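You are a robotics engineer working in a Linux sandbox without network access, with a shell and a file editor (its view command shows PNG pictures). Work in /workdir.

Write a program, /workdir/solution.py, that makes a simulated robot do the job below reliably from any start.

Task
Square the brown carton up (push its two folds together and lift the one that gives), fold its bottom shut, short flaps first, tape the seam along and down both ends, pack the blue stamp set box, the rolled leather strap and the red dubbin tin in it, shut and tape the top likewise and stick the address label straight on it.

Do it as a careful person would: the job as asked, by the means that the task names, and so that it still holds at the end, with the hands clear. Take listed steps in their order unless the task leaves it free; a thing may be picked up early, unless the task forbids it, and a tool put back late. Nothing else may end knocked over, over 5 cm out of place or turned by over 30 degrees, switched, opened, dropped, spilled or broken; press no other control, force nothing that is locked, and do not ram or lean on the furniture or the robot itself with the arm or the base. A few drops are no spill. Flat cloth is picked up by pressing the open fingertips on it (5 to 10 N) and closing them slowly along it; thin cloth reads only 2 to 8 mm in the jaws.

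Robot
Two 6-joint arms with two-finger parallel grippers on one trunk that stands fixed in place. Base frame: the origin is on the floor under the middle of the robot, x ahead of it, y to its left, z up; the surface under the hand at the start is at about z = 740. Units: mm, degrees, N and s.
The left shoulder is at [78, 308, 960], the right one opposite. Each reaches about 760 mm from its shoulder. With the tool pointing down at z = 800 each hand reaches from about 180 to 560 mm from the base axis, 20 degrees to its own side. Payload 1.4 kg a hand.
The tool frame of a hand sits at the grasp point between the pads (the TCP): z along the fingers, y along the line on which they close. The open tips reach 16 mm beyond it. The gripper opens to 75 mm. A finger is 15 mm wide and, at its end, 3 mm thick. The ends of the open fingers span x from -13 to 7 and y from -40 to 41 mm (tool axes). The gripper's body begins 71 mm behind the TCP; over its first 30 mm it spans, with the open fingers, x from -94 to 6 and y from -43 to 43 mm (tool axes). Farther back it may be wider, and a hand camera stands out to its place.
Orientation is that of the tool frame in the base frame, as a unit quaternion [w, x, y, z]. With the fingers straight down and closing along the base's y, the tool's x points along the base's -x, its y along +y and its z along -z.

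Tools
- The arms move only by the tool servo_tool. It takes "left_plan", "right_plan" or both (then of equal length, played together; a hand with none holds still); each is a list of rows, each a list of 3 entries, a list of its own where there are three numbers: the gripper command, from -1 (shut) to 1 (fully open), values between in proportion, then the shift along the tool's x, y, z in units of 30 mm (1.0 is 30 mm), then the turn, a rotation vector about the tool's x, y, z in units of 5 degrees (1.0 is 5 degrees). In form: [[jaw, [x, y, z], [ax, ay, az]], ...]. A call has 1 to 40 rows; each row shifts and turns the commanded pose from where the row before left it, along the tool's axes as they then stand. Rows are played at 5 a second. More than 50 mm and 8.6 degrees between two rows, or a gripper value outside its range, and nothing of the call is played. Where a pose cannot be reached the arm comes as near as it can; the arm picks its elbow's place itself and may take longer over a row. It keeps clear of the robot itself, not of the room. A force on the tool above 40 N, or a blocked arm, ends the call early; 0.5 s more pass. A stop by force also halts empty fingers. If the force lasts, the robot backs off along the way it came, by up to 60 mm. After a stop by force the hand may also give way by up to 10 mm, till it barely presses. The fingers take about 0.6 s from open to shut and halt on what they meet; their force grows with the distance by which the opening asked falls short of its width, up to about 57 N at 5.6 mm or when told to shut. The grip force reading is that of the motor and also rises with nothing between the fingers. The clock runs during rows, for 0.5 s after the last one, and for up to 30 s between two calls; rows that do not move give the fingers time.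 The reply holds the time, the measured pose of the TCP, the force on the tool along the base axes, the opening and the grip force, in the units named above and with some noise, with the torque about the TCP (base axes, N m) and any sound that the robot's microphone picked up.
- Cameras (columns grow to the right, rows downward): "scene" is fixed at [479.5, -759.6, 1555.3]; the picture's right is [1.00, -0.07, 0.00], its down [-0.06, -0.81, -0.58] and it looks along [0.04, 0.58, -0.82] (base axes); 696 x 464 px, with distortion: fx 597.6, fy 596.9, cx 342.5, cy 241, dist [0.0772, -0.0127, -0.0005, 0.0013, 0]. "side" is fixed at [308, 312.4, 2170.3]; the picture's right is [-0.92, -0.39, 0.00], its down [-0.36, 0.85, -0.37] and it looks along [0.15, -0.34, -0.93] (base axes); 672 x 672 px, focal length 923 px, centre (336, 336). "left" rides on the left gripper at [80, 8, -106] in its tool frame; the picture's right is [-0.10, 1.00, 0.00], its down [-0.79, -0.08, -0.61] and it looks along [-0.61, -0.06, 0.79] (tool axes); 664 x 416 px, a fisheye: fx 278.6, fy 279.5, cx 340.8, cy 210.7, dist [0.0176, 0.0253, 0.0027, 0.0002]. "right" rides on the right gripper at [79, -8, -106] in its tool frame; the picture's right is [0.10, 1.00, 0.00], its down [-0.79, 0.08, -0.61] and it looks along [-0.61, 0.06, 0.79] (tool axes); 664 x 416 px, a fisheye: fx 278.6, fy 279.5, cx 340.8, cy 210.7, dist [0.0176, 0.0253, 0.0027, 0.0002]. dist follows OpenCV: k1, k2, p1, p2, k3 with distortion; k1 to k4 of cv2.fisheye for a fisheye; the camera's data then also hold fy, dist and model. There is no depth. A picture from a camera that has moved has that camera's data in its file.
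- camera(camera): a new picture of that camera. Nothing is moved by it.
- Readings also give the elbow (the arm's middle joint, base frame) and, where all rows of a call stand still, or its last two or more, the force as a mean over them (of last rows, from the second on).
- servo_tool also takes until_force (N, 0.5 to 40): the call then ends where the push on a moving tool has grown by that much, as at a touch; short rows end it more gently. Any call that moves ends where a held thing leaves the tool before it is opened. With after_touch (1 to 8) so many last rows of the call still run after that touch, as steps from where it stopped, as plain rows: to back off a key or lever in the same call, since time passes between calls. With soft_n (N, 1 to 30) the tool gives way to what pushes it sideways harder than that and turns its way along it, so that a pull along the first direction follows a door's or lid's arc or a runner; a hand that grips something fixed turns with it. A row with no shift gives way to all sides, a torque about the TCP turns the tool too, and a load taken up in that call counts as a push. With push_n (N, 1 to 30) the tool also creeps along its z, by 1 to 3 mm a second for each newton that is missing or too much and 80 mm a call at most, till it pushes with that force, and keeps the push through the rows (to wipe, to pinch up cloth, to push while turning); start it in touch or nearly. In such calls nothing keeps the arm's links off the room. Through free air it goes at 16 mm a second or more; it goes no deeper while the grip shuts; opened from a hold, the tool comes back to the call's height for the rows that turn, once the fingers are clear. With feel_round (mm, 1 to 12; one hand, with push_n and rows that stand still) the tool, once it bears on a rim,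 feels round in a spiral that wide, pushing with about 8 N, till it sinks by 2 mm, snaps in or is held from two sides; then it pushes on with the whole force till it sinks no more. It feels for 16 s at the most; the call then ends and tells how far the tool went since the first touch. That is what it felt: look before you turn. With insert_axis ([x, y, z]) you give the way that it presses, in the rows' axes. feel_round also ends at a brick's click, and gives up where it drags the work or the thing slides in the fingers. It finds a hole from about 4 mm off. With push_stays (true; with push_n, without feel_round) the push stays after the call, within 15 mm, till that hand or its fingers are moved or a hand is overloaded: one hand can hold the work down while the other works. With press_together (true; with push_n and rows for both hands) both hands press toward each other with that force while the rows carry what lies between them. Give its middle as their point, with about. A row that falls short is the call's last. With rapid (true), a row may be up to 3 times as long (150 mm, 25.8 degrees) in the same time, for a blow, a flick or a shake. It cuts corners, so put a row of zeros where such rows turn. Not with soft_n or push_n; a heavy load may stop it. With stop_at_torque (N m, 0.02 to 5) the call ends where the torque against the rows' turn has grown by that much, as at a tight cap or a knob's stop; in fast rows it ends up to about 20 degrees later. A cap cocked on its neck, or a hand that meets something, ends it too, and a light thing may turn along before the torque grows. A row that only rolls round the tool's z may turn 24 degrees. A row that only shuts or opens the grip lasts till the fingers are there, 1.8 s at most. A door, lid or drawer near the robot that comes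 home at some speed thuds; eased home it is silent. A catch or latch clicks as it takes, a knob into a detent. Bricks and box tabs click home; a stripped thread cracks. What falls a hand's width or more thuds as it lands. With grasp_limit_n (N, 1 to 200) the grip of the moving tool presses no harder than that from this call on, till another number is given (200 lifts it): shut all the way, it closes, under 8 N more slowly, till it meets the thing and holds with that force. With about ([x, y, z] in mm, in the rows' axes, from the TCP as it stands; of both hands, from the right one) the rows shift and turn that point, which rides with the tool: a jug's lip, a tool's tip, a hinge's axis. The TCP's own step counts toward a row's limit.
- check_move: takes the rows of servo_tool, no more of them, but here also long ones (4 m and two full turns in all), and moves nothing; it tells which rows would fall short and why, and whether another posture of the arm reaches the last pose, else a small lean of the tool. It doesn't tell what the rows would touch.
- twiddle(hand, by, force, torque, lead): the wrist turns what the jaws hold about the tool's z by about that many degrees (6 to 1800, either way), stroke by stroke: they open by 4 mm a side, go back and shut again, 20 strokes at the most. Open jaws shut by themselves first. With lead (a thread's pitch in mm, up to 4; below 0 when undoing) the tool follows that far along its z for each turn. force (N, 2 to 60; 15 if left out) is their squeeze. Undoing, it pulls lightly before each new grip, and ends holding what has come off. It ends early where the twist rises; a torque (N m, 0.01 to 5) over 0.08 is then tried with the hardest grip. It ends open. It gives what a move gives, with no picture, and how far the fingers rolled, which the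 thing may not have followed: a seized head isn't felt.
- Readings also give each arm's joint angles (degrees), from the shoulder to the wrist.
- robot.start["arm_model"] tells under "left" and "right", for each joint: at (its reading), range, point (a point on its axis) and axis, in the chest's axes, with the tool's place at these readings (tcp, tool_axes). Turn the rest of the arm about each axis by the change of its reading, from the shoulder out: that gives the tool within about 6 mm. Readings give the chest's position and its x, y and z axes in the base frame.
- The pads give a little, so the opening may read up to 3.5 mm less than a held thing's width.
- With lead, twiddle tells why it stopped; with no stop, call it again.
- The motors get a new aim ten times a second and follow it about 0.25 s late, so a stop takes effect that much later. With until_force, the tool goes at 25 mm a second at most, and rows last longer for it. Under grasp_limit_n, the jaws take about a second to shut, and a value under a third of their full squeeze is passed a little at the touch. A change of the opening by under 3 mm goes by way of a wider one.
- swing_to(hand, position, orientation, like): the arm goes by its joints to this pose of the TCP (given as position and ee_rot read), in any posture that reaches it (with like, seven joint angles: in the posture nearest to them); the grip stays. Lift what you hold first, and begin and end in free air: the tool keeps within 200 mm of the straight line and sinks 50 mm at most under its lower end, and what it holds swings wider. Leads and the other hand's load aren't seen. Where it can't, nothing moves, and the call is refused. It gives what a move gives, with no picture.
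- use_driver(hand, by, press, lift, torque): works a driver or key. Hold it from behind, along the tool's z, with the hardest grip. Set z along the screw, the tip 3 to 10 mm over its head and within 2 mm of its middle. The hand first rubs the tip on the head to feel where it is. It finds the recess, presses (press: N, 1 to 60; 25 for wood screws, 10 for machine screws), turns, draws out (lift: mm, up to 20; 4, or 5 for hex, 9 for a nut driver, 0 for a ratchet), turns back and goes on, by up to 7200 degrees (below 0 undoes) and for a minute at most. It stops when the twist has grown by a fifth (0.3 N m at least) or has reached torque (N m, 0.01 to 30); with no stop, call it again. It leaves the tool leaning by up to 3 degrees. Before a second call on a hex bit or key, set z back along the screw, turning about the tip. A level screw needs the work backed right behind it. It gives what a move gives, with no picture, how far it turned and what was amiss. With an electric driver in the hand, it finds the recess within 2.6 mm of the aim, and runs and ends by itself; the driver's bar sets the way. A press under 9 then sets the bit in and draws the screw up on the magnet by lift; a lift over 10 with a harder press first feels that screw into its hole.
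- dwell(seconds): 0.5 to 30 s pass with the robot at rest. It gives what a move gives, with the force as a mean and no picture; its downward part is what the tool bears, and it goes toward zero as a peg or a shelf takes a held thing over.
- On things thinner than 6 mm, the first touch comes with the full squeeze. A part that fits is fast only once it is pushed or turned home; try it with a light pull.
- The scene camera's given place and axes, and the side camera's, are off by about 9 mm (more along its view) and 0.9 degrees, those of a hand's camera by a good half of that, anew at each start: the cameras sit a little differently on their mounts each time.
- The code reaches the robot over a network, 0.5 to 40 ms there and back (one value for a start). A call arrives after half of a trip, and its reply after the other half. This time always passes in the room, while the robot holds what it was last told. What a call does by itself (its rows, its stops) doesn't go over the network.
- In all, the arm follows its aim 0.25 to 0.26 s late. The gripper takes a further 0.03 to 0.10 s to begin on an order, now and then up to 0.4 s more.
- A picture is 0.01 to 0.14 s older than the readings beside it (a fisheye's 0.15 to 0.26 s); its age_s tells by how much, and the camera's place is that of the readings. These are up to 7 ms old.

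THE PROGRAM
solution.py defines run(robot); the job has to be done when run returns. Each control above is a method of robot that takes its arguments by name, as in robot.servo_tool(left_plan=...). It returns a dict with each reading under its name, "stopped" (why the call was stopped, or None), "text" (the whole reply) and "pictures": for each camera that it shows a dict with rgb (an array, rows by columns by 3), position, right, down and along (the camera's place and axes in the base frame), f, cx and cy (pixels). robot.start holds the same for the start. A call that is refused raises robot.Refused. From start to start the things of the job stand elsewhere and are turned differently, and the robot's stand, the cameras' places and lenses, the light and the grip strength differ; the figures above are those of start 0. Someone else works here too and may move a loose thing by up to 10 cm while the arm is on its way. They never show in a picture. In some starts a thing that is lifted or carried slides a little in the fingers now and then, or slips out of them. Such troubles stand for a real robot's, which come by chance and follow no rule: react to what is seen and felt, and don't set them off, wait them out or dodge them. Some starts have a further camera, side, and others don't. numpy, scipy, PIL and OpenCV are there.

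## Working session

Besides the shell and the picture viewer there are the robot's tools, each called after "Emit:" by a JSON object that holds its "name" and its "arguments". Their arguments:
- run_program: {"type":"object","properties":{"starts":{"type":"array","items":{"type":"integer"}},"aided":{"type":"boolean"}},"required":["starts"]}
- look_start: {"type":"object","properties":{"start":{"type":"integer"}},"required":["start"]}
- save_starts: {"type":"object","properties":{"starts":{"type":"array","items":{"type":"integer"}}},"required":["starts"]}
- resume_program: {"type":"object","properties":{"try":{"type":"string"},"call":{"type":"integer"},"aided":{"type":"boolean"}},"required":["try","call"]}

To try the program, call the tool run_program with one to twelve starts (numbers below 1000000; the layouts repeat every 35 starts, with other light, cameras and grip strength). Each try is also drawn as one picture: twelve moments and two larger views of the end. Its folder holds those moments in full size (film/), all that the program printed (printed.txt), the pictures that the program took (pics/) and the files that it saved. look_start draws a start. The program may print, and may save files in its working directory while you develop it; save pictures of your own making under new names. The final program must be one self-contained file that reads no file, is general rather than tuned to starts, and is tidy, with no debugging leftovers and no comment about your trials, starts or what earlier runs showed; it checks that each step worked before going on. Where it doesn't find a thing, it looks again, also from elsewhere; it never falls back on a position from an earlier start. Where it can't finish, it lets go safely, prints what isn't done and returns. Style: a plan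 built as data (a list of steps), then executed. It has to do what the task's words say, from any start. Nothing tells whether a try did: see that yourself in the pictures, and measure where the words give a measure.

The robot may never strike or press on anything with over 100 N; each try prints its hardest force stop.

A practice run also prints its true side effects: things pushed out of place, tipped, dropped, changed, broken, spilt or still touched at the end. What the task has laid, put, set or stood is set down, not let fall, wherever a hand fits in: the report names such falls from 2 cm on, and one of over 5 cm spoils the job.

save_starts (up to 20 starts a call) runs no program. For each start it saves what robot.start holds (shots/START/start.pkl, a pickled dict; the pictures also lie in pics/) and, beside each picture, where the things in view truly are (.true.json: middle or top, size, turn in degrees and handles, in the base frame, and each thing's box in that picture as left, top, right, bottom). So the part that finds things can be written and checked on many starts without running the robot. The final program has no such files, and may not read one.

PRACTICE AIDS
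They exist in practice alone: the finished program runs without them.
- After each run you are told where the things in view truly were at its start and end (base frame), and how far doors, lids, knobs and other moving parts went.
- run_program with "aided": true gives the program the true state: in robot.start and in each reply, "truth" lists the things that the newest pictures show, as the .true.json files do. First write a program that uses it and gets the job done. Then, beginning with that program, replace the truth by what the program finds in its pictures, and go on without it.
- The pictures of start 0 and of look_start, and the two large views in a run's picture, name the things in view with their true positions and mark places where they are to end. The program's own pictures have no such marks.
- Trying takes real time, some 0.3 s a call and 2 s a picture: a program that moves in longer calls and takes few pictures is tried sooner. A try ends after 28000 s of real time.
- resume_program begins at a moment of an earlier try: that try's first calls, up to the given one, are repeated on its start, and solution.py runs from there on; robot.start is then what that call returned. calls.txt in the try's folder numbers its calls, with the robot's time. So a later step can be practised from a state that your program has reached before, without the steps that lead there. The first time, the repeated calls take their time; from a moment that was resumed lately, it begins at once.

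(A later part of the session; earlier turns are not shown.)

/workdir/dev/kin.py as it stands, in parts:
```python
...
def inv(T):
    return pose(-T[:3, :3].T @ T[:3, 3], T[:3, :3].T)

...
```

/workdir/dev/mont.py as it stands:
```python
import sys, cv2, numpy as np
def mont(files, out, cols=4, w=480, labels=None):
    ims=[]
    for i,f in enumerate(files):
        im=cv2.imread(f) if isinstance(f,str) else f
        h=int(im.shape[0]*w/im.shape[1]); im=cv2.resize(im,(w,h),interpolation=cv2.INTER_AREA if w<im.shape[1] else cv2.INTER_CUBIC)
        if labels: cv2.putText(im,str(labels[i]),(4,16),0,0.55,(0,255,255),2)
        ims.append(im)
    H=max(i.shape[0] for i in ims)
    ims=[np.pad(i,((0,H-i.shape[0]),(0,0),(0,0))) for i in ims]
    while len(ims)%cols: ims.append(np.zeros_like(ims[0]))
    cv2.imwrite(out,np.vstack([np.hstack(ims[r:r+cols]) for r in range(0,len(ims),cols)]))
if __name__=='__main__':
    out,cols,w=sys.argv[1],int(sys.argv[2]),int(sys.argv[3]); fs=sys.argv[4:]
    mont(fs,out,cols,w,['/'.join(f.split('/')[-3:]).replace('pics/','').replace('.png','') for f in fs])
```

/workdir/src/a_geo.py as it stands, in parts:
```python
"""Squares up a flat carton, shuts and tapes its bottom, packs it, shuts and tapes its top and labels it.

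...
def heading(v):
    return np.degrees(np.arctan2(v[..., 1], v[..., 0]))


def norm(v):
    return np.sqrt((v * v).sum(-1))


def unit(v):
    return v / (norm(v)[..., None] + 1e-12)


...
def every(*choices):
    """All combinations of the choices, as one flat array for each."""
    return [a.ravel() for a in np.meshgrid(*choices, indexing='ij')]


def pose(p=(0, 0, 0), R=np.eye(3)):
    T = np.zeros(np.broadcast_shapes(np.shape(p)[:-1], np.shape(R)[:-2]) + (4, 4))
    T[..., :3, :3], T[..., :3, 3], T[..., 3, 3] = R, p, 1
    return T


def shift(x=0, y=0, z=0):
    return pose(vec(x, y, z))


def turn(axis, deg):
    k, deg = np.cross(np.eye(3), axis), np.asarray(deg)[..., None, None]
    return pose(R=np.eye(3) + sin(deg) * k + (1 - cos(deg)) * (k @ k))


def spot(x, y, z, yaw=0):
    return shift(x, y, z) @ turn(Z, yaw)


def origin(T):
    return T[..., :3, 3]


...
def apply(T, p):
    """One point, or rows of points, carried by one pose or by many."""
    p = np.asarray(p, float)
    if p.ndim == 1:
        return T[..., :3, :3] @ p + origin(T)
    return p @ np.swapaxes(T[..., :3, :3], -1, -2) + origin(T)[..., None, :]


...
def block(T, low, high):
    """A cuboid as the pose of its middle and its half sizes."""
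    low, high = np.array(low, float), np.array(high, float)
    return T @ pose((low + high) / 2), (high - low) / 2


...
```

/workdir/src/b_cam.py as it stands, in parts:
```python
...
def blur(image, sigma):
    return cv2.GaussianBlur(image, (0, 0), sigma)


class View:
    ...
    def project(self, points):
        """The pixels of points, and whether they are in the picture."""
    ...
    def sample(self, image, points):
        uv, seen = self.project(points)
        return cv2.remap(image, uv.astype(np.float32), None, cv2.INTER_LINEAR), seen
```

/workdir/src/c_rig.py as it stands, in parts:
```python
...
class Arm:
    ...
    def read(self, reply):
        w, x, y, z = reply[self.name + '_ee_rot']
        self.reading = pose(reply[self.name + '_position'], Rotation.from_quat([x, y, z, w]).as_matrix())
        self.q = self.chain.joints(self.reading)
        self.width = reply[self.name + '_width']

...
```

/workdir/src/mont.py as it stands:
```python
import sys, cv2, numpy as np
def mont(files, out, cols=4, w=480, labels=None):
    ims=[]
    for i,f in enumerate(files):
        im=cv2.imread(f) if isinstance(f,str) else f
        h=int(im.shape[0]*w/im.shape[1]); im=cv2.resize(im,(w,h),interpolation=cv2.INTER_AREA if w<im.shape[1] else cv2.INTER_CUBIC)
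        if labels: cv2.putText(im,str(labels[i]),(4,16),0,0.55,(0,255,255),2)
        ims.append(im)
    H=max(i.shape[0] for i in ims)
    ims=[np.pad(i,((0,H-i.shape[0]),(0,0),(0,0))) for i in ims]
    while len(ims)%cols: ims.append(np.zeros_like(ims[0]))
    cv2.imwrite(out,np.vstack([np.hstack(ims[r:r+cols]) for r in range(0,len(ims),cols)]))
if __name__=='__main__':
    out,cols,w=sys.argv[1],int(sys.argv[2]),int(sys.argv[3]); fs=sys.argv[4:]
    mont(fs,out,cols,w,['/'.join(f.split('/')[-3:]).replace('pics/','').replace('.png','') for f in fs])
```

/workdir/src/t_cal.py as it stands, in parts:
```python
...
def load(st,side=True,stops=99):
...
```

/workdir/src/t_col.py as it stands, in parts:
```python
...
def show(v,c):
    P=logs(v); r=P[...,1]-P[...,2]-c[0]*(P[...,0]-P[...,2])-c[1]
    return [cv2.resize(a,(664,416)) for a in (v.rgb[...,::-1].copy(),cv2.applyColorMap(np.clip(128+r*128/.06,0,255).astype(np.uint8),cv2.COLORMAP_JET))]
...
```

View /workdir/v/a.png

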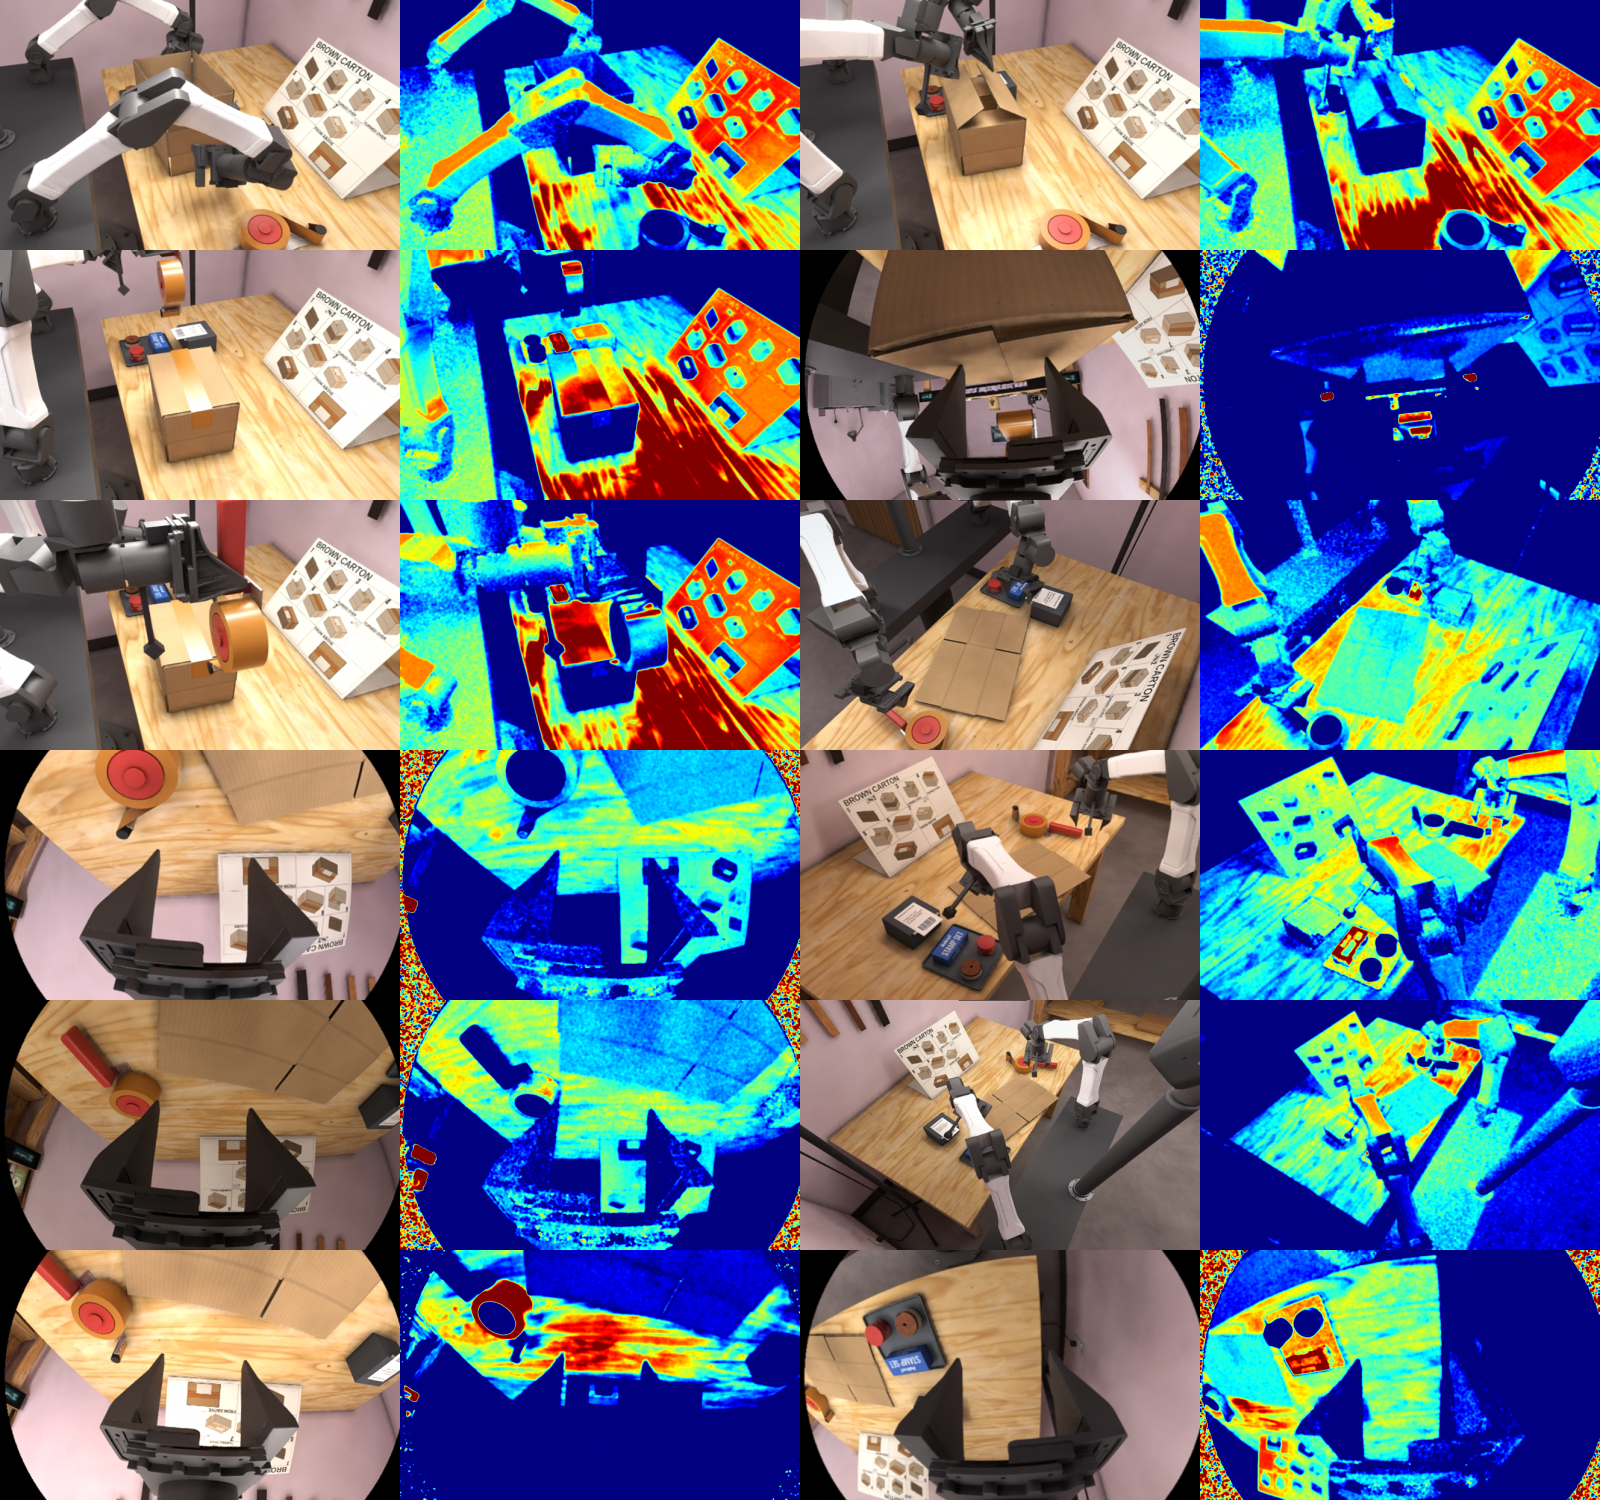

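```bash
cd /workdir && ls src; ls /tmp/cal*.pkl; cat > src/t_orth.py <<'E'
from t_cal import *
from mont import mont
ims=[]
for st in (1,17,30):
    A,V,B,W=pickle.load(open(f'/tmp/cal{st}.pkl','rb')); T={t['name']:t for v in V for t in v.truth}
    for name,z,hx,hy in (('red tape gun',795,170,170),('red tape gun',769,170,170),('prize tray',780,110,110),('address label',815,110,110),('brown carton',752,330,330)):
        t=T.get(name)
        if not t: ims.append(np.zeros((300,300,3),np.uint8)); continue
        F=spot(*t['centre'][:2],z,t['yaw']+(0 if 'gun' in name else 90))
        G=apply(F,vec(np.linspace(hx,-hx,300)[:,None],np.linspace(hy,-hy,300),0))
        def sc(v):
            d=origin(v.T)-origin(F); return v.project(G[::30,::30])[1].mean()+unit(d)[2]*2-(v.project(origin(F))[0][1]>200)
        v=max([v for v in V if v.fisheye],key=sc); im=v.sample(v.rgb,G)[0][...,::-1].copy()
        for k in np.arange(-300,301,50):
            for j in np.arange(-300,301,50): cv2.circle(im,(int(150-k*150/hy),int(150-j*150/hx)),1,(0,255,0),-1)
        ims.append(im)
mont(ims,'v/a.png',5,300)
E
python3 src/t_orth.py
```

```text
a_geo.py
b_cam.py
c_rig.py
d_cal.py
mont.py
t_cal.py
t_col.py
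/tmp/cal1.pkl
/tmp/cal10.pkl
/tmp/cal17.pkl
/tmp/cal19.pkl
/tmp/cal2.pkl
/tmp/cal30.pkl
```

View /workdir/v/a.png

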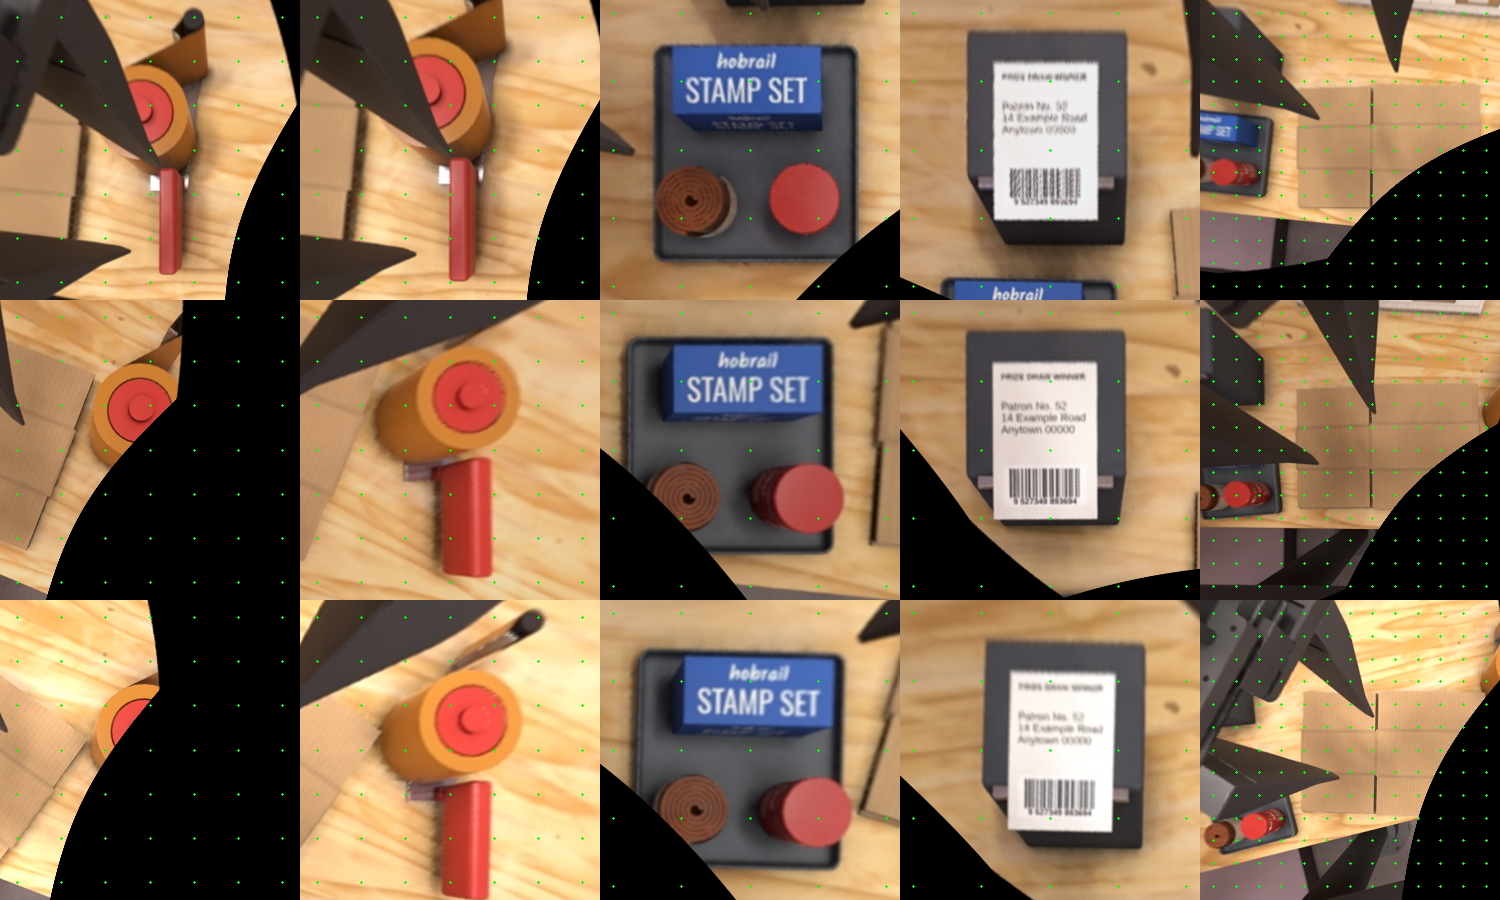

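```bash
cd /workdir && cat > src/t_col2.py <<'E'
from t_cal import *
np.set_printoptions(precision=2)
S={}
for st in (1,2,10,17,19,30):
    A,V,B,W=pickle.load(open(f'/tmp/cal{st}.pkl','rb')); T={t['name']:t for v in V for t in v.truth}
    for key,name,p in (('tin','red dubbin tin',(0,0,784)),('strap','rolled leather strap',(0,0,776)),('blue','blue stamp set box',(38,14,780)),('label','address label',(-12,-5,815)),('feeder','label feeder',(0,45,815)),('tray','prize tray',(0,0,744)),('hub','red tape gun',(32,-8,795)),('handle','red tape gun',(-90,-16,780)),('card','brown carton',(0,20,752))):
        t=T.get(name)
        if not t: continue
        P=apply(spot(*t['centre'][:2],0,t['yaw']),p)+vec(np.arange(-6,7,3)[:,None],np.arange(-6,7,3),0)
        for v in V:
            c=origin(v.T); d=unit(P[2,2]-c); w=v.arms[:,:3]-c; k=w@d
            if ((k>30)&(norm(w-k[:,None]*d)<v.arms[:,3]+12)).any(): continue
            a,ok=v.sample(np.log(blur(v.rgb.astype(np.float32),1)+6),P)
            if ok.all(): r,g,b=np.median(a.reshape(-1,3),0); S.setdefault(key,[]).append([r-g,g-b,g-np.log(np.percentile(v.rgb[...,1],85)+6)])
for k,a in S.items(): print(k,len(a),*np.percentile(a,[3,20,50,80,97],axis=0).T)
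E
python3 src/t_col2.py; cat dev/gv.py | head -20
```

```text
tin 74 [0.42 0.67 0.97 1.14 1.22] [0.02 0.04 0.07 0.1  0.13] [-1.27 -1.1  -0.87 -0.55 -0.18]
strap 61 [0.46 0.5  0.56 0.6  0.63] [0.25 0.28 0.36 0.43 0.47] [-1.28 -1.15 -1.03 -0.83 -0.71]
blue 79 [-0.47 -0.44 -0.38 -0.34 -0.31] [-0.61 -0.56 -0.54 -0.52 -0.48] [-0.81 -0.67 -0.59 -0.41 -0.33]
label 77 [0.   0.01 0.04 0.06 0.08] [-0.01  0.01  0.02  0.04  0.06] [0.14 0.24 0.31 0.44 0.53]
feeder 91 [0.01 0.02 0.04 0.08 0.15] [-0.08 -0.06 -0.04  0.    0.11] [-1.02 -0.91 -0.79 -0.66 -0.53]
tray 70 [-0.02 -0.    0.01  0.04  0.33] [-0.1  -0.06 -0.04 -0.02  0.04] [-1.09 -0.98 -0.84 -0.57 -0.5 ]
hub 78 [0.66 0.86 1.01 1.09 1.11] [0.04 0.09 0.13 0.22 0.28] [-1.04 -0.95 -0.87 -0.73 -0.48]
handle 75 [0.55 0.81 0.9  0.98 1.08] [0.03 0.07 0.12 0.16 0.18] [-1.09 -0.89 -0.75 -0.65 -0.39]
card 101 [0.22 0.23 0.24 0.27 0.29] [0.29 0.31 0.33 0.35 0.37] [-0.33 -0.27 -0.19 -0.07  0.03]
import pickle,json,glob,cv2,numpy as np
from cam import *
from mont import mont
acc=[]
for st in sorted(glob.glob('shots/*')):
    d=pickle.load(open(st+'/start.pkl','rb'))
    for c in d['pictures']:
        T={t['name']:t for t in json.load(open(f'{st}/pics/000_{c}.true.json'))['things']}
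        if 'red tape gun' not in T: continue
        t=T['red tape gun']; v=View(d['pictures'][c]); G=pose(t['centre'],turn(Z,t['yaw']))
        p=apply(G,[115,-30,0]); uv,ok=v.project(p)
        D=np.linalg.norm(p-v.T[:3,3]); r=int(70*v.f[0]/D); u,w=uv.astype(int)
        if not ok or u<r or w<r or u+r>v.rgb.shape[1] or w+r>v.rgb.shape[0]: continue
        acc.append((r,st.split('/')[1]+c,v.rgb[w-r:w+r,u-r:u+r,::-1].copy()))
acc.sort(key=lambda a:-a[0]); print([(a[0],a[1]) for a in acc[:12]])
mont([a[2] for a in acc[:8]],'v/a.png',4,330,[a[1] for a in acc[:8]])
```

```bash
cd /workdir && cat > src/e_see.py <<'E'
from d_cal import *
# ------------------------------------------------------------------------------------------------- perception
# A thing is found by moving its model until its edges lie on edges, and its marks on their colours, in all views.

ALONG = np.linspace(0.08, 0.92, 6)[:, None]


def study(view):
    """Adds to a view where no arm hides the scene, where each colour is, and its edges, coarse and fine."""
    logs = np.log(blur(view.rgb.astype(np.float32), 0.7) + 6)
    warm, yellow = blur(logs[..., 0] - logs[..., 1], 0.8), blur(logs[..., 1] - logs[..., 2], 0.8)
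    light = logs[..., 1] - np.percentile(logs[..., 1], 85)
    grey = np.abs(warm) + np.abs(yellow) < 0.22
    near = np.zeros(warm.shape, np.uint8)
    for ball in view.arms:
        way = ball[:3] - origin(view.T)
        if norm(way) > ball[3] + 35 and unit(way) @ view.T[:3, 2] > 0.3:
            radius = np.arcsin((ball[3] + 14) / norm(way)) * view.focal[0] * 1.1
            cv2.circle(near, [int(u) for u in view.project(ball[:3])[0]], int(radius), 1, -1)
    hidden = (near > 0) & ((yellow < 0.2) | (light < -1.7)) | (view.rgb.max(-1) < 14)
    view.open = 1 - cv2.dilate(hidden.astype(np.float32), np.ones((5, 5)))
    colours = {'red': (warm > 0.4) & (warm - 2.2 * yellow > 0.2), 'blue': warm + yellow < -0.45,
               'leather': (warm > 0.42) & (warm - yellow > 0.12) & (warm - 2.2 * yellow < 0.05),
               'white': grey & (light > -0.15), 'dark': grey & (light < -0.35), 'amber': yellow - warm > 0.3,
               'tan': (warm > 0.05) & (yellow > 0.2) & (warm - yellow < 0.12)}
    view.colours = {name: (where.astype(np.float32) - 0.4) * view.open for name, where in colours.items()}
    view.edges = []
    for sigma in (3.0, 0.9):
        smooth = blur(logs * view.open[..., None], sigma) / (blur(view.open, sigma)[..., None] + 1e-4)
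        slope = np.stack(np.gradient(smooth, axis=(1, 0)), -1) * view.open[..., None, None]
        usual = np.moveaxis(slope[view.colours['tan'] > 0][::5], -1, 1).reshape(-1, 3)
        whiten = np.eye(3)
        for _ in range(4 if len(usual) > 100 else 0):
            size = norm(usual @ whiten.T)
            whiten = np.linalg.inv(np.linalg.cholesky(np.cov(usual[size <= np.percentile(size, 85)].T) + 1e-9 * np.eye(3)))
        slope = (whiten.astype(np.float32) @ slope).reshape(warm.shape + (6,))
        slope /= (blur(norm(slope), 3 * sigma) + 3)[..., None]
        view.edges.append([np.ascontiguousarray(slope[..., k::2]) for k in (0, 1)])
    return view


def strokes(*corners, length=45):
    """A line through the corners, cut into strokes of a few points each."""
    found = []
    for a, b in zip(np.array(corners[:-1], float), np.array(corners[1:], float)):
        stops = np.linspace(a, b, max(round(norm(b - a) / length), 1) + 1)
        found += [p + ALONG * (q - p) for p, q in zip(stops, stops[1:])]
    return np.array(found)


def rim(half_x, half_y, z, x=0, y=0):
    return strokes(*vec(x + half_x * np.array([1, 1, -1, -1, 1]), y + half_y * np.array([1, -1, -1, 1, 1]), z))


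def circle(radius, z, x=0, y=0, count=8):
    angles = np.arange(count) * 360 / count
    return vec(x + radius * cos(angles), y + radius * sin(angles), z)


def ring(*where):
    return circle(*where, count=48).reshape(8, 6, 3)


def patch(xs, ys, z):
    return vec(*every(xs, ys), z)


class Shape:
    """A rigid thing on the table, placed by (x, y, yaw). Marks are (colour, weight, points)."""

    def __init__(self, edges, marks=(), low=(0, 0, 0), high=(0, 0, 0), level=0):
        self.edges, self.marks, self.low, self.high, self.level = np.concatenate(edges), marks, low, high, level
        self.owners = np.zeros(len(self.edges), int)

    def frame(self, x):
        return spot(x[..., 0], x[..., 1], self.level, x[..., 2])

    def parts(self, x):
        return self.frame(x)[..., None, :, :]

    def blocks(self, x):
        return [block(self.frame(x), self.low, self.high)]

    def showing(self, x, view):
        return np.ones(self.edges.shape[:2])

    def outline(self, x):
        T = self.parts(x)[..., self.owners, :, :]
        return self.edges @ np.swapaxes(T[..., :3, :3], -1, -2) + origin(T)[..., None, :]

    def edge_fit(self, outline, view, scale, showing):
        """How strong an edge the view shows along each stroke."""
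        uv, seen = view.project(outline)
        way = unit(uv[..., -1, :] - uv[..., 0, :])
        pixels = uv.astype(np.float32).reshape(len(uv), -1, 2)
        gx, gy = (np.einsum('nes,nesc->nec', seen * showing, cv2.remap(g, pixels, None, cv2.INTER_LINEAR).reshape(seen.shape + (3,)))
                  for g in view.edges[scale])
        return (norm(gx * way[..., 1:] - gy * way[..., :1]) / len(ALONG)) ** 1.5

    def colour_fit(self, x, view):
        T = self.frame(x)
        return sum(weight * np.multiply(*view.sample(view.colours[colour], apply(T, points))).mean(-1)
                   for colour, weight, points in self.marks)

    def fit(self, views, guess, reach, tries=400):
        """The best place within reach of the guess, found by breeding the best of many random ones."""
        random, guess, reach = np.random.default_rng(1), np.array(guess, float), np.array(reach, float)
        pool = np.r_[[guess], guess + random.uniform(-1, 1, (tries, len(guess))) * reach]
        for scale, keep, widest, rounds in ((0, 30, 1.0, 4), (0, 10, 0.5, 3), (1, 8, 0.3, 4), (1, 4, 0.1, 4)):
            showing = [self.showing(pool[0], view) for view in views]

            def score(x):
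                outline = self.outline(x)
                edges = sum(self.edge_fit(outline[:, s.any(1)], v, scale, s[s.any(1)]).sum(-1) for v, s in zip(views, showing))
                return edges + sum(self.colour_fit(x, v) for v in views) - (((x - guess) / (reach + 1e-9)) ** 2).sum(-1)
            scores = score(pool)
            for _ in range(rounds):
                best = np.argsort(-scores)[:keep]
                size = widest * 0.04 ** random.random((120, 1)) * (random.random((120, len(guess))) < 0.5)
                young = pool[random.choice(best, 120)] + random.normal(size=size.shape) * size * reach
                young = np.clip(young, guess - reach, guess + reach)
                pool, scores = np.r_[pool[best], young], np.r_[scores[best], score(young)]
            pool = pool[np.argsort(-scores)[:40]]
        return pool[0]

    def evidence(self, x, views):
        """The share of the visible strokes that lie on edges, and how much of the colours' full score is reached."""
        hits = count = colour = full = 1e-6
        outline = self.outline(x[None])
        for view in views:
            showing = self.showing(x, view)
            plain = (np.multiply(*view.sample(view.open, outline[0])) * showing).mean(-1) > 0.8
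            hits += (self.edge_fit(outline, view, 1, showing)[0] > 0.6)[plain].sum()
            count += plain.sum()
            colour += np.sum(self.colour_fit(x[None], view))
            for _, weight, points in self.marks:
                full += max(0.6 * weight, -0.4 * weight) * np.multiply(*view.sample(view.open, apply(self.frame(x[None]), points))).mean()
        return hits / (count + 1), colour / (full + 2)


def drum(colour, radius, top):
    marks = [(colour, 30, circle(radius - 8, top)), (colour, -30, circle(radius + 11, top))]
    return Shape([ring(radius, top)], marks, (-radius, -radius, TABLE), (radius, radius, top))


SHAPES = {
    'flat carton': Shape([rim(137, 207, 751, 0, -85), strokes((50, -50, 753), (137, -50, 753)), strokes((-50, -50, 753), (-137, -50, 753))],
                         [('tan', 60, patch((-120, 0, 120), (-270, -85, 100), 750))], (-137, -292, TABLE), (137, 122, 754)),
    'tape gun': Shape([ring(37, 26, 32, 6), strokes((-148, -5, 8), (-28, -5, 8)), strokes((-148, -27, 8), (-28, -27, 8))],
                      [('red', 30, circle(27, 26, 32, 6)), ('red', 40, patch(np.linspace(-140, -35, 6), (-21, -11), 8)),
                       ('red', -20, circle(46, 26, 32, 6))], (-154, -63, -29), (154, 63, 29), level=769),
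    'stamp set box': Shape([rim(25, 55, 780)], [('blue', 40, patch((-19, 19), (-49, -35, 35, 49), 780))], (-25, -55, TABLE), (25, 55, 780)),
    'dubbin tin': drum('red', 25, 784),
    'leather strap': drum('leather', 25.5, 776),
    'tray': Shape([rim(89, 84, 753)], [('tan', -40, patch((-75, 0, 75), (-70, 0, 70), 748)), ('dark', 20, rim(80, 75, 748)[:, 2])],
                  (-90, -85, TABLE), (90, 85, 753)),
    'label': Shape([rim(57, 38, 815)], [('white', 40, patch((-20, 15, 50), (-30, 0, 30), 815)),
                                        ('dark', 40, np.r_[patch((-15, 20, 50), (-48, 48), 815), patch(68, (-25, 25), 815)])],
                   (-36, -60, TABLE), (86, 60, 815)),
}
E
cat > src/t_see.py <<'E'
from t_cal import *
from e_see import *
from mont import mont
def draw(v,fits,box=None):
    im=v.rgb[...,::-1].copy(); im[v.open<.5]//=2
    for s,x in fits:
        uv,ok=v.project(s.outline(x)); ok&=s.showing(x,v)>0
        for p in uv[ok]: cv2.circle(im,tuple(int(a) for a in np.round(p*8)),6,(0,255,0),-1,cv2.LINE_AA,3)
    return im
NAMES={'flat carton':'brown carton','tape gun':'red tape gun','stamp set box':'blue stamp set box','dubbin tin':'red dubbin tin','leather strap':'rolled leather strap','tray':'prize tray','label':'address label'}
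WHERE={'flat carton':((450,-130,0),(160,220,30)),'tape gun':((480,-520,0),(180,240,60)),'label':((570,110,-10),(180,220,50)),'tray':((400,120,0),(180,220,20)),'stamp set box':((440,120,0),(200,250,90)),'dubbin tin':((400,100,0),(200,280,0)),'leather strap':((400,120,0),(200,280,0))}
if __name__=='__main__':
  ims=[]
  for st in sys.argv[1:]:
    A,V,B,W=pickle.load(open(f'/tmp/cal{st}.pkl','rb')); T={t['name']:t for v in V for t in v.truth}
    t0=time.time(); V=[study(v) for v in V]; print(st,'study',round(time.time()-t0,1)); F=[]
    for n,s in SHAPES.items():
        t0=time.time(); g,r=WHERE[n]
        def best(P,k): return sorted(V,key=lambda v:-np.multiply(*v.sample(v.open,P[None])).mean()-.3*unit(origin(v.T)-P.mean(0))[2])[:k]
        x=s.fit(best(patch(g[0]+np.linspace(-1,1,5)*r[0],g[1]+np.linspace(-1,1,5)*r[1],770),6),g,r,2000)
        U=best(s.outline(x)[:,0],5); x=s.fit(U,x,(15,15,6*(r[2]>0))); t=T.get(NAMES[n]); F.append((s,x))
        print('  ',n,x,t and x-[*t['centre'][:2],t['yaw']+90*('gun' not in n)],np.array(s.evidence(x,U))*100,round(time.time()-t0,1))
    ims+=[cv2.resize(draw(V[k],F),(664,416)) for k in (2,11,14)]
  mont(ims,f'v/s{sys.argv[1]}.png',3,520)
E
(python3 src/t_see.py 1 2 10 > /tmp/o1 2>&1 & python3 src/t_see.py 17 19 30 > /tmp/o2 2>&1; wait); cat /tmp/o1 /tmp/o2
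```

```text
1 study 3.6
   flat carton [390.5 -39.1   0.2] [-33.5   1.9  -5.8] [39.6 98.9] 1.2
   tape gun [ 484.9 -447.8   15. ] [10.9  6.2  4. ] [73.8 95.8] 0.6
   stamp set box [434.6 225.5   0.3] [5.6 0.5 0.3] [74.1 96.8] 0.3
   dubbin tin [346.6 184.5   0. ] [5.6 2.5 0. ] [87.8 88.9] 0.4
   leather strap [347.6 269.7   0. ] [6.6 1.7 0. ] [91.7 90.7] 0.4
   tray [388.  228.   -0.1] [ 5.   3.  -0.1] [78.3 76.6] 0.6
   label [542.7 195.7   0.7] [ 5.7  2.7 -0.3] [97.9 92.8] 0.4
2 study 3.3
   flat carton [ 384.6 -125.5   19.7] [-2.4  7.5 -0.3] [63.6 98.9] 1.0
   tape gun [ 427.5 -502.2   -2.3] [3.5 4.8 1.7] [83.8 97.2] 0.6
   stamp set box [368.3 129.9   2. ] [-0.7  1.9  1. ] [77.4 98.4] 0.2
   dubbin tin [281.3  85.6   0. ] [-0.7  2.6 -1. ] [87.8 81.4] 0.3
   leather strap [279.3 172.4   0. ] [-0.7  3.4 -1. ] [97.6 87.4] 0.3
   tray [321.7 132.1   1.5] [-1.3  5.1  0.5] [68.4 73. ] 0.6
   label [486.7  93.8   5.9] [-1.3  2.8 -0.1] [98.  99.2] 0.4
10 study 2.8
   flat carton [480.3 -17.8 -17.5] [-0.7  3.2  0.5] [60.7 98.7] 1.1
   tape gun [ 488.3 -399.8   -2.4] [2.3 1.2 3.6] [81.8 99.2] 0.6
   stamp set box [478.2 223.8  -0. ] [-0.8 -1.2 -0. ] [90.3 98.4] 0.3
   dubbin tin [390.7 181.    0. ] [-0.3 -1.   0. ] [82.9 93.5] 0.3
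   leather strap [390.4 268.    0. ] [-0.6 -0.   0. ] [97.6 98.7] 0.3
   tray [431.9 224.   -0.2] [-1.1 -1.  -0.2] [74.6 87.4] 0.6
   label [604.3 213.3   6.5] [-0.7 -1.7 -0.5] [98.  98.3] 0.4
17 study 3.6
   flat carton [ 438.7 -228.4    2.2] [5.7 7.6 1.2] [66.7 98.8] 1.1
   tape gun [ 499.5 -606.    23.7] [10.5 10.   0.7] [71.9 94.1] 0.6
   stamp set box [416.9  15.8   5.8] [ 5.9  1.8 -0.2] [48.4 82. ] 0.3
   dubbin tin [334.2 -34.3   0. ] [ 7.2  2.7 -6. ] [95.1 88.8] 0.4
   leather strap [324.8  51.6   0. ] [ 5.8  3.6 -6. ] [87.5 88.6] 0.4
   tray [370.2  11.5   6.4] [5.2 1.5 0.4] [67.6 76.7] 0.7
   label [558.5  26.5   2.3] [6.5 3.5 0.3] [95.8 97.7] 0.4
19 study 3.1
   flat carton [ 524.3 -206.9  -18.2] [-2.7 -4.9 -1.2] [54.4 94.4] 1.2
   tape gun [ 585.5 -596.1   10.1] [-1.5  2.9  2.1] [79.1 85.7] 0.6
   stamp set box [508.6  71.8   7.4] [-5.4 -1.2  0.4] [77.4 98.4] 0.3
   dubbin tin [427.6  19.8   0. ] [-4.4  0.8 -7. ] [87.8 83.9] 0.4
   leather strap [416.4 105.    0. ] [-4.6  1.  -7. ] [97.5 98.7] 0.4
   tray [462.1  65.4   7.8] [-5.9 -1.6  0.8] [69.4 77.3] 0.6
   label [619.5  72.   -1.8] [-4.5 -0.   0.2] [98.  99.2] 0.4
30 study 2.7
   flat carton [381.3  -2.3  -1. ] [-46.7 241.7  14. ] [30.1 94.7] 1.0
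   tape gun [ 458.7 -636.9   22.1] [-10.3  -2.9   2.1] [78.5 85.9] 0.5
   stamp set box [411.    5.7   0.1] [-3.  -5.3 -0.9] [61.3 98.4] 0.2
   dubbin tin [324.2 -36.3   0. ] [-2.8 -3.3 -1. ] [90.2 88. ] 0.3
   leather strap [323.4  50.6   0. ] [-2.6 -2.4 -1. ] [95.1 92.6] 0.3
   tray [364.6   5.7  -0.8] [-3.4 -5.3 -1.8] [75.9 78.7] 0.5
   label [578.2   7.4  -9.5] [-2.8 -8.6 -1.5] [98.  99.2] 0.4
```

```bash
cd /workdir && cat > src/t_orth.py <<'E'
from t_see import *
acc={}
for st in (1,2,10,17,19,30):
    A,V,B,W=pickle.load(open(f'/tmp/cal{st}.pkl','rb')); T={t['name']:t for v in V for t in v.truth}; V=[study(v) for v in V]
    for n in ('tape gun','flat carton'):
        s=SHAPES[n]; t=T[NAMES[n]]; x=np.array([*t['centre'][:2],t['yaw']+90*('gun' not in n)])
        x=s.fit(V,x,(15,15,6))
        for z,h,c in (((26,170,0),(12,170,0),(-24,170,0)) if 'gun' in n else ((751,225,-85),)):
            G=apply(s.frame(x),vec(np.arange(h,-h,-1.)[:,None],np.arange(h,-h,-1.)+c,z))
            for v in V:
                w=np.multiply(*v.sample(v.open,G))[...,None]
                acc[z]=acc.get(z,0)+np.dstack([v.sample(v.rgb,G)[0]*w,w])
ims=[]
for z,a in acc.items():
    im=(a[...,2::-1]/(a[...,3:]+1e-3)).astype(np.uint8); h=len(im)//2
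    if z==751:
        g=im[...,1].astype(float)
        for nm,p in (('x',g[:,80:370].mean(1)),('y',g[110:340].mean(0)),('slot',g[95:165].mean(0))):
            d=np.abs(np.diff(p)); print(nm,[(h-i-.5-(85 if nm!='x' else 0),round(d[i])) for i in range(1,len(d)-1) if d[i]>3 and d[i]>=d[i-1:i+2].max()])
    im=cv2.resize(im,None,fx=2,fy=2,interpolation=cv2.INTER_CUBIC)
    for k in range(-200,201,25):
        for j in range(-200,201,25): cv2.circle(im,(2*(h-k),2*(h-j)),2 if k%100 or j%100 else 4,(0,255,0),-1)
    if z!=751: ims.append(im[:,170:510])
mont(ims,'v/a.png',3,340)
E
python3 src/t_orth.py
```

```text
x [(-136.5, 4), (-140.5, 5)]
y [(-43.5, 6), (-57.5, 4)]
slot [(129.5, 3), (122.5, 4), (117.5, 4), (-43.5, 9), (-50.5, 3), (-57.5, 6)]
```

View /workdir/v/a.png

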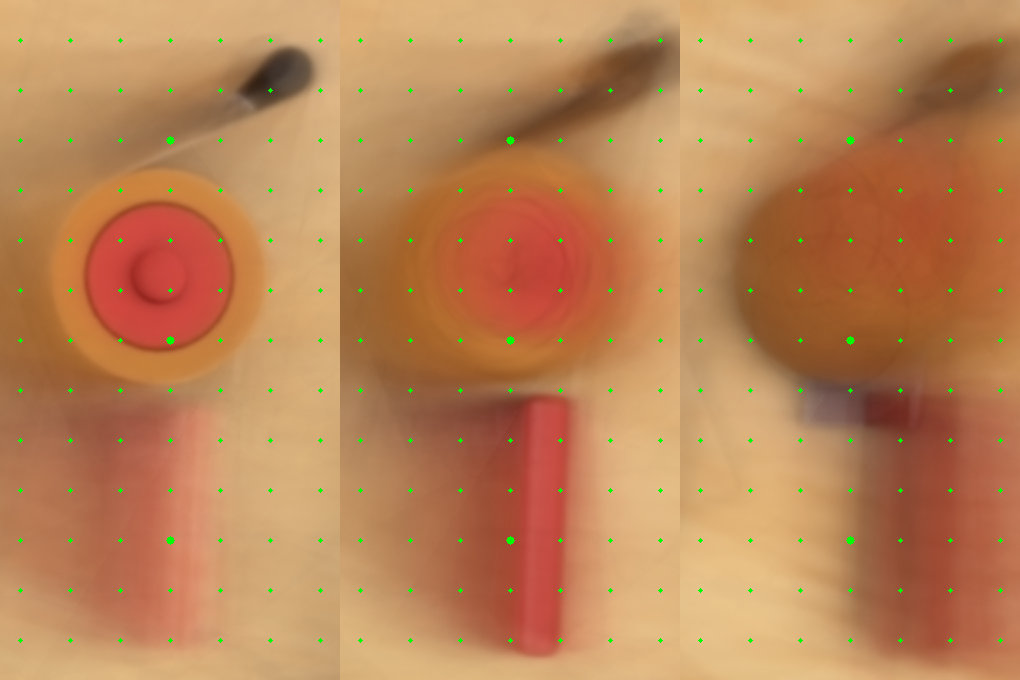

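```bash
cd /workdir && python3 - <<'E'
import re
p='src/e_see.py'; t=open(p).read()
a=t.index("    'flat carton': Shape("); b=t.index("    'stamp set box'")
t=t[:a]+'''    'flat carton': Shape([rim(137, 206, 751, 0, -84)] + [strokes((52 * k, y, 753), (137 * k, y, 753)) for k in (1, -1) for y in (-44, -50)],
                         [('card', 60, patch((-110, -20, 20, 110), np.linspace(-265, 95, 6), 751))], (-137, -290, TABLE), (137, 122, 754)),
    'tape gun': Shape([ring(37, 26, 37, 11), ring(53, 26, 37, 11), rim(65, 10.5, 14, -88, -16.5)],
                      [('red', 30, circle(27, 26, 37, 11)), ('red', 40, patch(np.linspace(-140, -35, 6), (-22, -11), 10)),
                       ('red', -20, circle(46, 26, 37, 11))], (-154, -63, -29), (154, 63, 29), level=769),
'''+t[b:]
t=t.replace('''    view.colours = {name''','''    texture = blur(np.abs(blur(warm + yellow, 1.5) - blur(warm + yellow, 4)), 4)
    colours['card'] = colours['tan'] & (texture < 0.0085)
    view.colours = {name''')
t+='''

LONG, WIDE, FLAP = 122.0, 87.0, 86.0  # half the carton's length and width between the walls' middles, a flap's depth
HINGES = np.array([51.0, 47, 51, 47])  # from the walls' middle to the far, left, near and right flaps' hinges


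class Carton(Shape):
    """The opened carton, placed by (x, y, yaw, shear, and how far its far, left, near and right upper flaps are folded).

    Its frame lies amid the walls with y along the seam. It stands with one end up, or lies with its axis along x.
    Its other end, the lower or farther one, has straight flaps or is shut.
    """

    def __init__(self, lying, shut):
        self.lying, self.shut, self.marks = lying, shut, ()
        self.level = TABLE + (WIDE + 2 if lying else 53 if shut else 137)
        self.halves = np.r_[vec(2, [LONG, WIDE] * 2, HINGES), vec(2, [LONG - 1, WIDE - 3] * 4, FLAP / 2)]
        rims = [rim(half[1] + 1, half[2], 2)[..., [2, 0, 1]] for half in self.halves]
        self.edges = np.concatenate(rims)
        self.owners = np.repeat(np.arange(12), [len(r) for r in rims])

    def parts(self, x):
        shear = x[..., 3:4]
        across = vec(cos(shear), -sin(shear), 0) * (-1 if self.lying else 1) ** np.array([0, 1, 0])
        middles = WIDE * across * [[1], [0], [-1], [0]] + LONG * Y * [[0], [1], [0], [-1]]
        frame = self.frame(x)[..., None, :, :]
        if self.lying:
            frame = frame @ shift(z=WIDE * (cos(shear) - 1)) @ turn(Y, -90)
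            middles, across = middles * [-1, 1, 1] * [[-1], [1], [-1], [1]], across * [1, -1, 1]
        walls = frame @ pose(middles) @ turn(Z, np.array([0, 90, 180, 270]) + heading(across) * [0, 1, 0, 1])
        upper = walls @ shift(z=HINGES) @ turn(Y, -x[..., 4:]) @ shift(z=FLAP / 2)
        lower = walls @ turn(X, 180) @ shift(z=HINGES) @ turn(Y, -90 * self.shut) @ shift(z=FLAP / 2)
        return np.concatenate([walls, upper, lower], -3)

    def blocks(self, x):
        return list(zip(self.parts(x), self.halves))

    def showing(self, x, view):
        """Which points no other panel hides. Straight creases hardly show."""
        points, frames = self.outline(x).reshape(-1, 3), inv(self.parts(x))
        local, eye = apply(frames, points), apply(frames, origin(view.T))[:, None]
        t = local[..., :1] / (local[..., :1] - eye[..., :1] + 1e-9)
        through = (np.abs(local + t * (eye - local))[..., 1:] < self.halves[:, None, 1:] + 2).all(-1)
        behind = through & (t[..., 0] > 0) & (t[..., 0] < 1) & (np.abs(local[..., 0]) > 3)
        level = np.abs(np.diff(self.edges[:, :2, 2]))[:, 0] < 1e-6
        is_wall, outward = self.owners < 4, self.edges[:, 0, 2] > 0
        upper = np.where(is_wall, outward, self.owners < 8)
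        fold = np.where(upper, x[4 + self.owners % 4], 90 * self.shut)
        crease = level & (is_wall & (fold < 25) | ~is_wall & ~outward)
        return ~behind.any(0).reshape(self.edges.shape[:2]) * ~crease[:, None] * 1.0
'''
t=t.replace('''        across = vec(cos(shear), -sin(shear), 0) * (-1 if self.lying else 1) ** np.array([0, 1, 0])
''','''        across = vec(cos(shear), -sin(shear), 0)
''').replace('''            middles, across = middles * [-1, 1, 1] * [[-1], [1], [-1], [1]], across * [1, -1, 1]
''','')
open(p,'w').write(t)
E
(python3 src/t_see.py 1 2 10 > /tmp/o1 2>&1 & python3 src/t_see.py 17 19 30 > /tmp/o2 2>&1; wait); cat /tmp/o1 /tmp/o2 | grep -E "carton|gun|Error"
```

```text
   flat carton [430.7 -41.7   6. ] [ 6.7 -0.7 -0. ] [73.1 75. ] 1.4
   tape gun [ 479.9 -451.7   10.2] [ 5.9  2.3 -0.8] [86.1 98.1] 1.0
   flat carton [ 387.1 -132.6   19.7] [ 0.1  0.4 -0.3] [69.2 76.9] 1.2
   tape gun [ 422.4 -505.3   -4.4] [-1.6  1.7 -0.4] [79.8 97.3] 1.0
   flat carton [478.7 -24.6 -17.7] [-2.3 -3.6  0.3] [61.4 65.6] 1.4
   tape gun [ 483.4 -401.5   -6.4] [-2.6 -0.5 -0.4] [81.9 99.1] 1.0
   flat carton [ 439.8 -234.8    2. ] [6.8 1.2 1. ] [65.3 70.4] 1.3
   tape gun [ 496.9 -611.3   23.7] [7.9 4.7 0.7] [87.2 94.4] 0.9
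   flat carton [ 521.3 -205.3  -17.4] [-5.7 -3.3 -0.4] [63.3 70.4] 1.4
   tape gun [ 580.7 -599.6    7.6] [-6.3 -0.6 -0.4] [79.5 89.9] 0.9
   flat carton [ 419.8 -253.1  -15.9] [-8.2 -9.1 -0.9] [58.9 58.8] 1.3
   tape gun [ 454.7 -641.3   18.7] [-14.3  -7.3  -1.3] [91.4 90.4] 0.9
```

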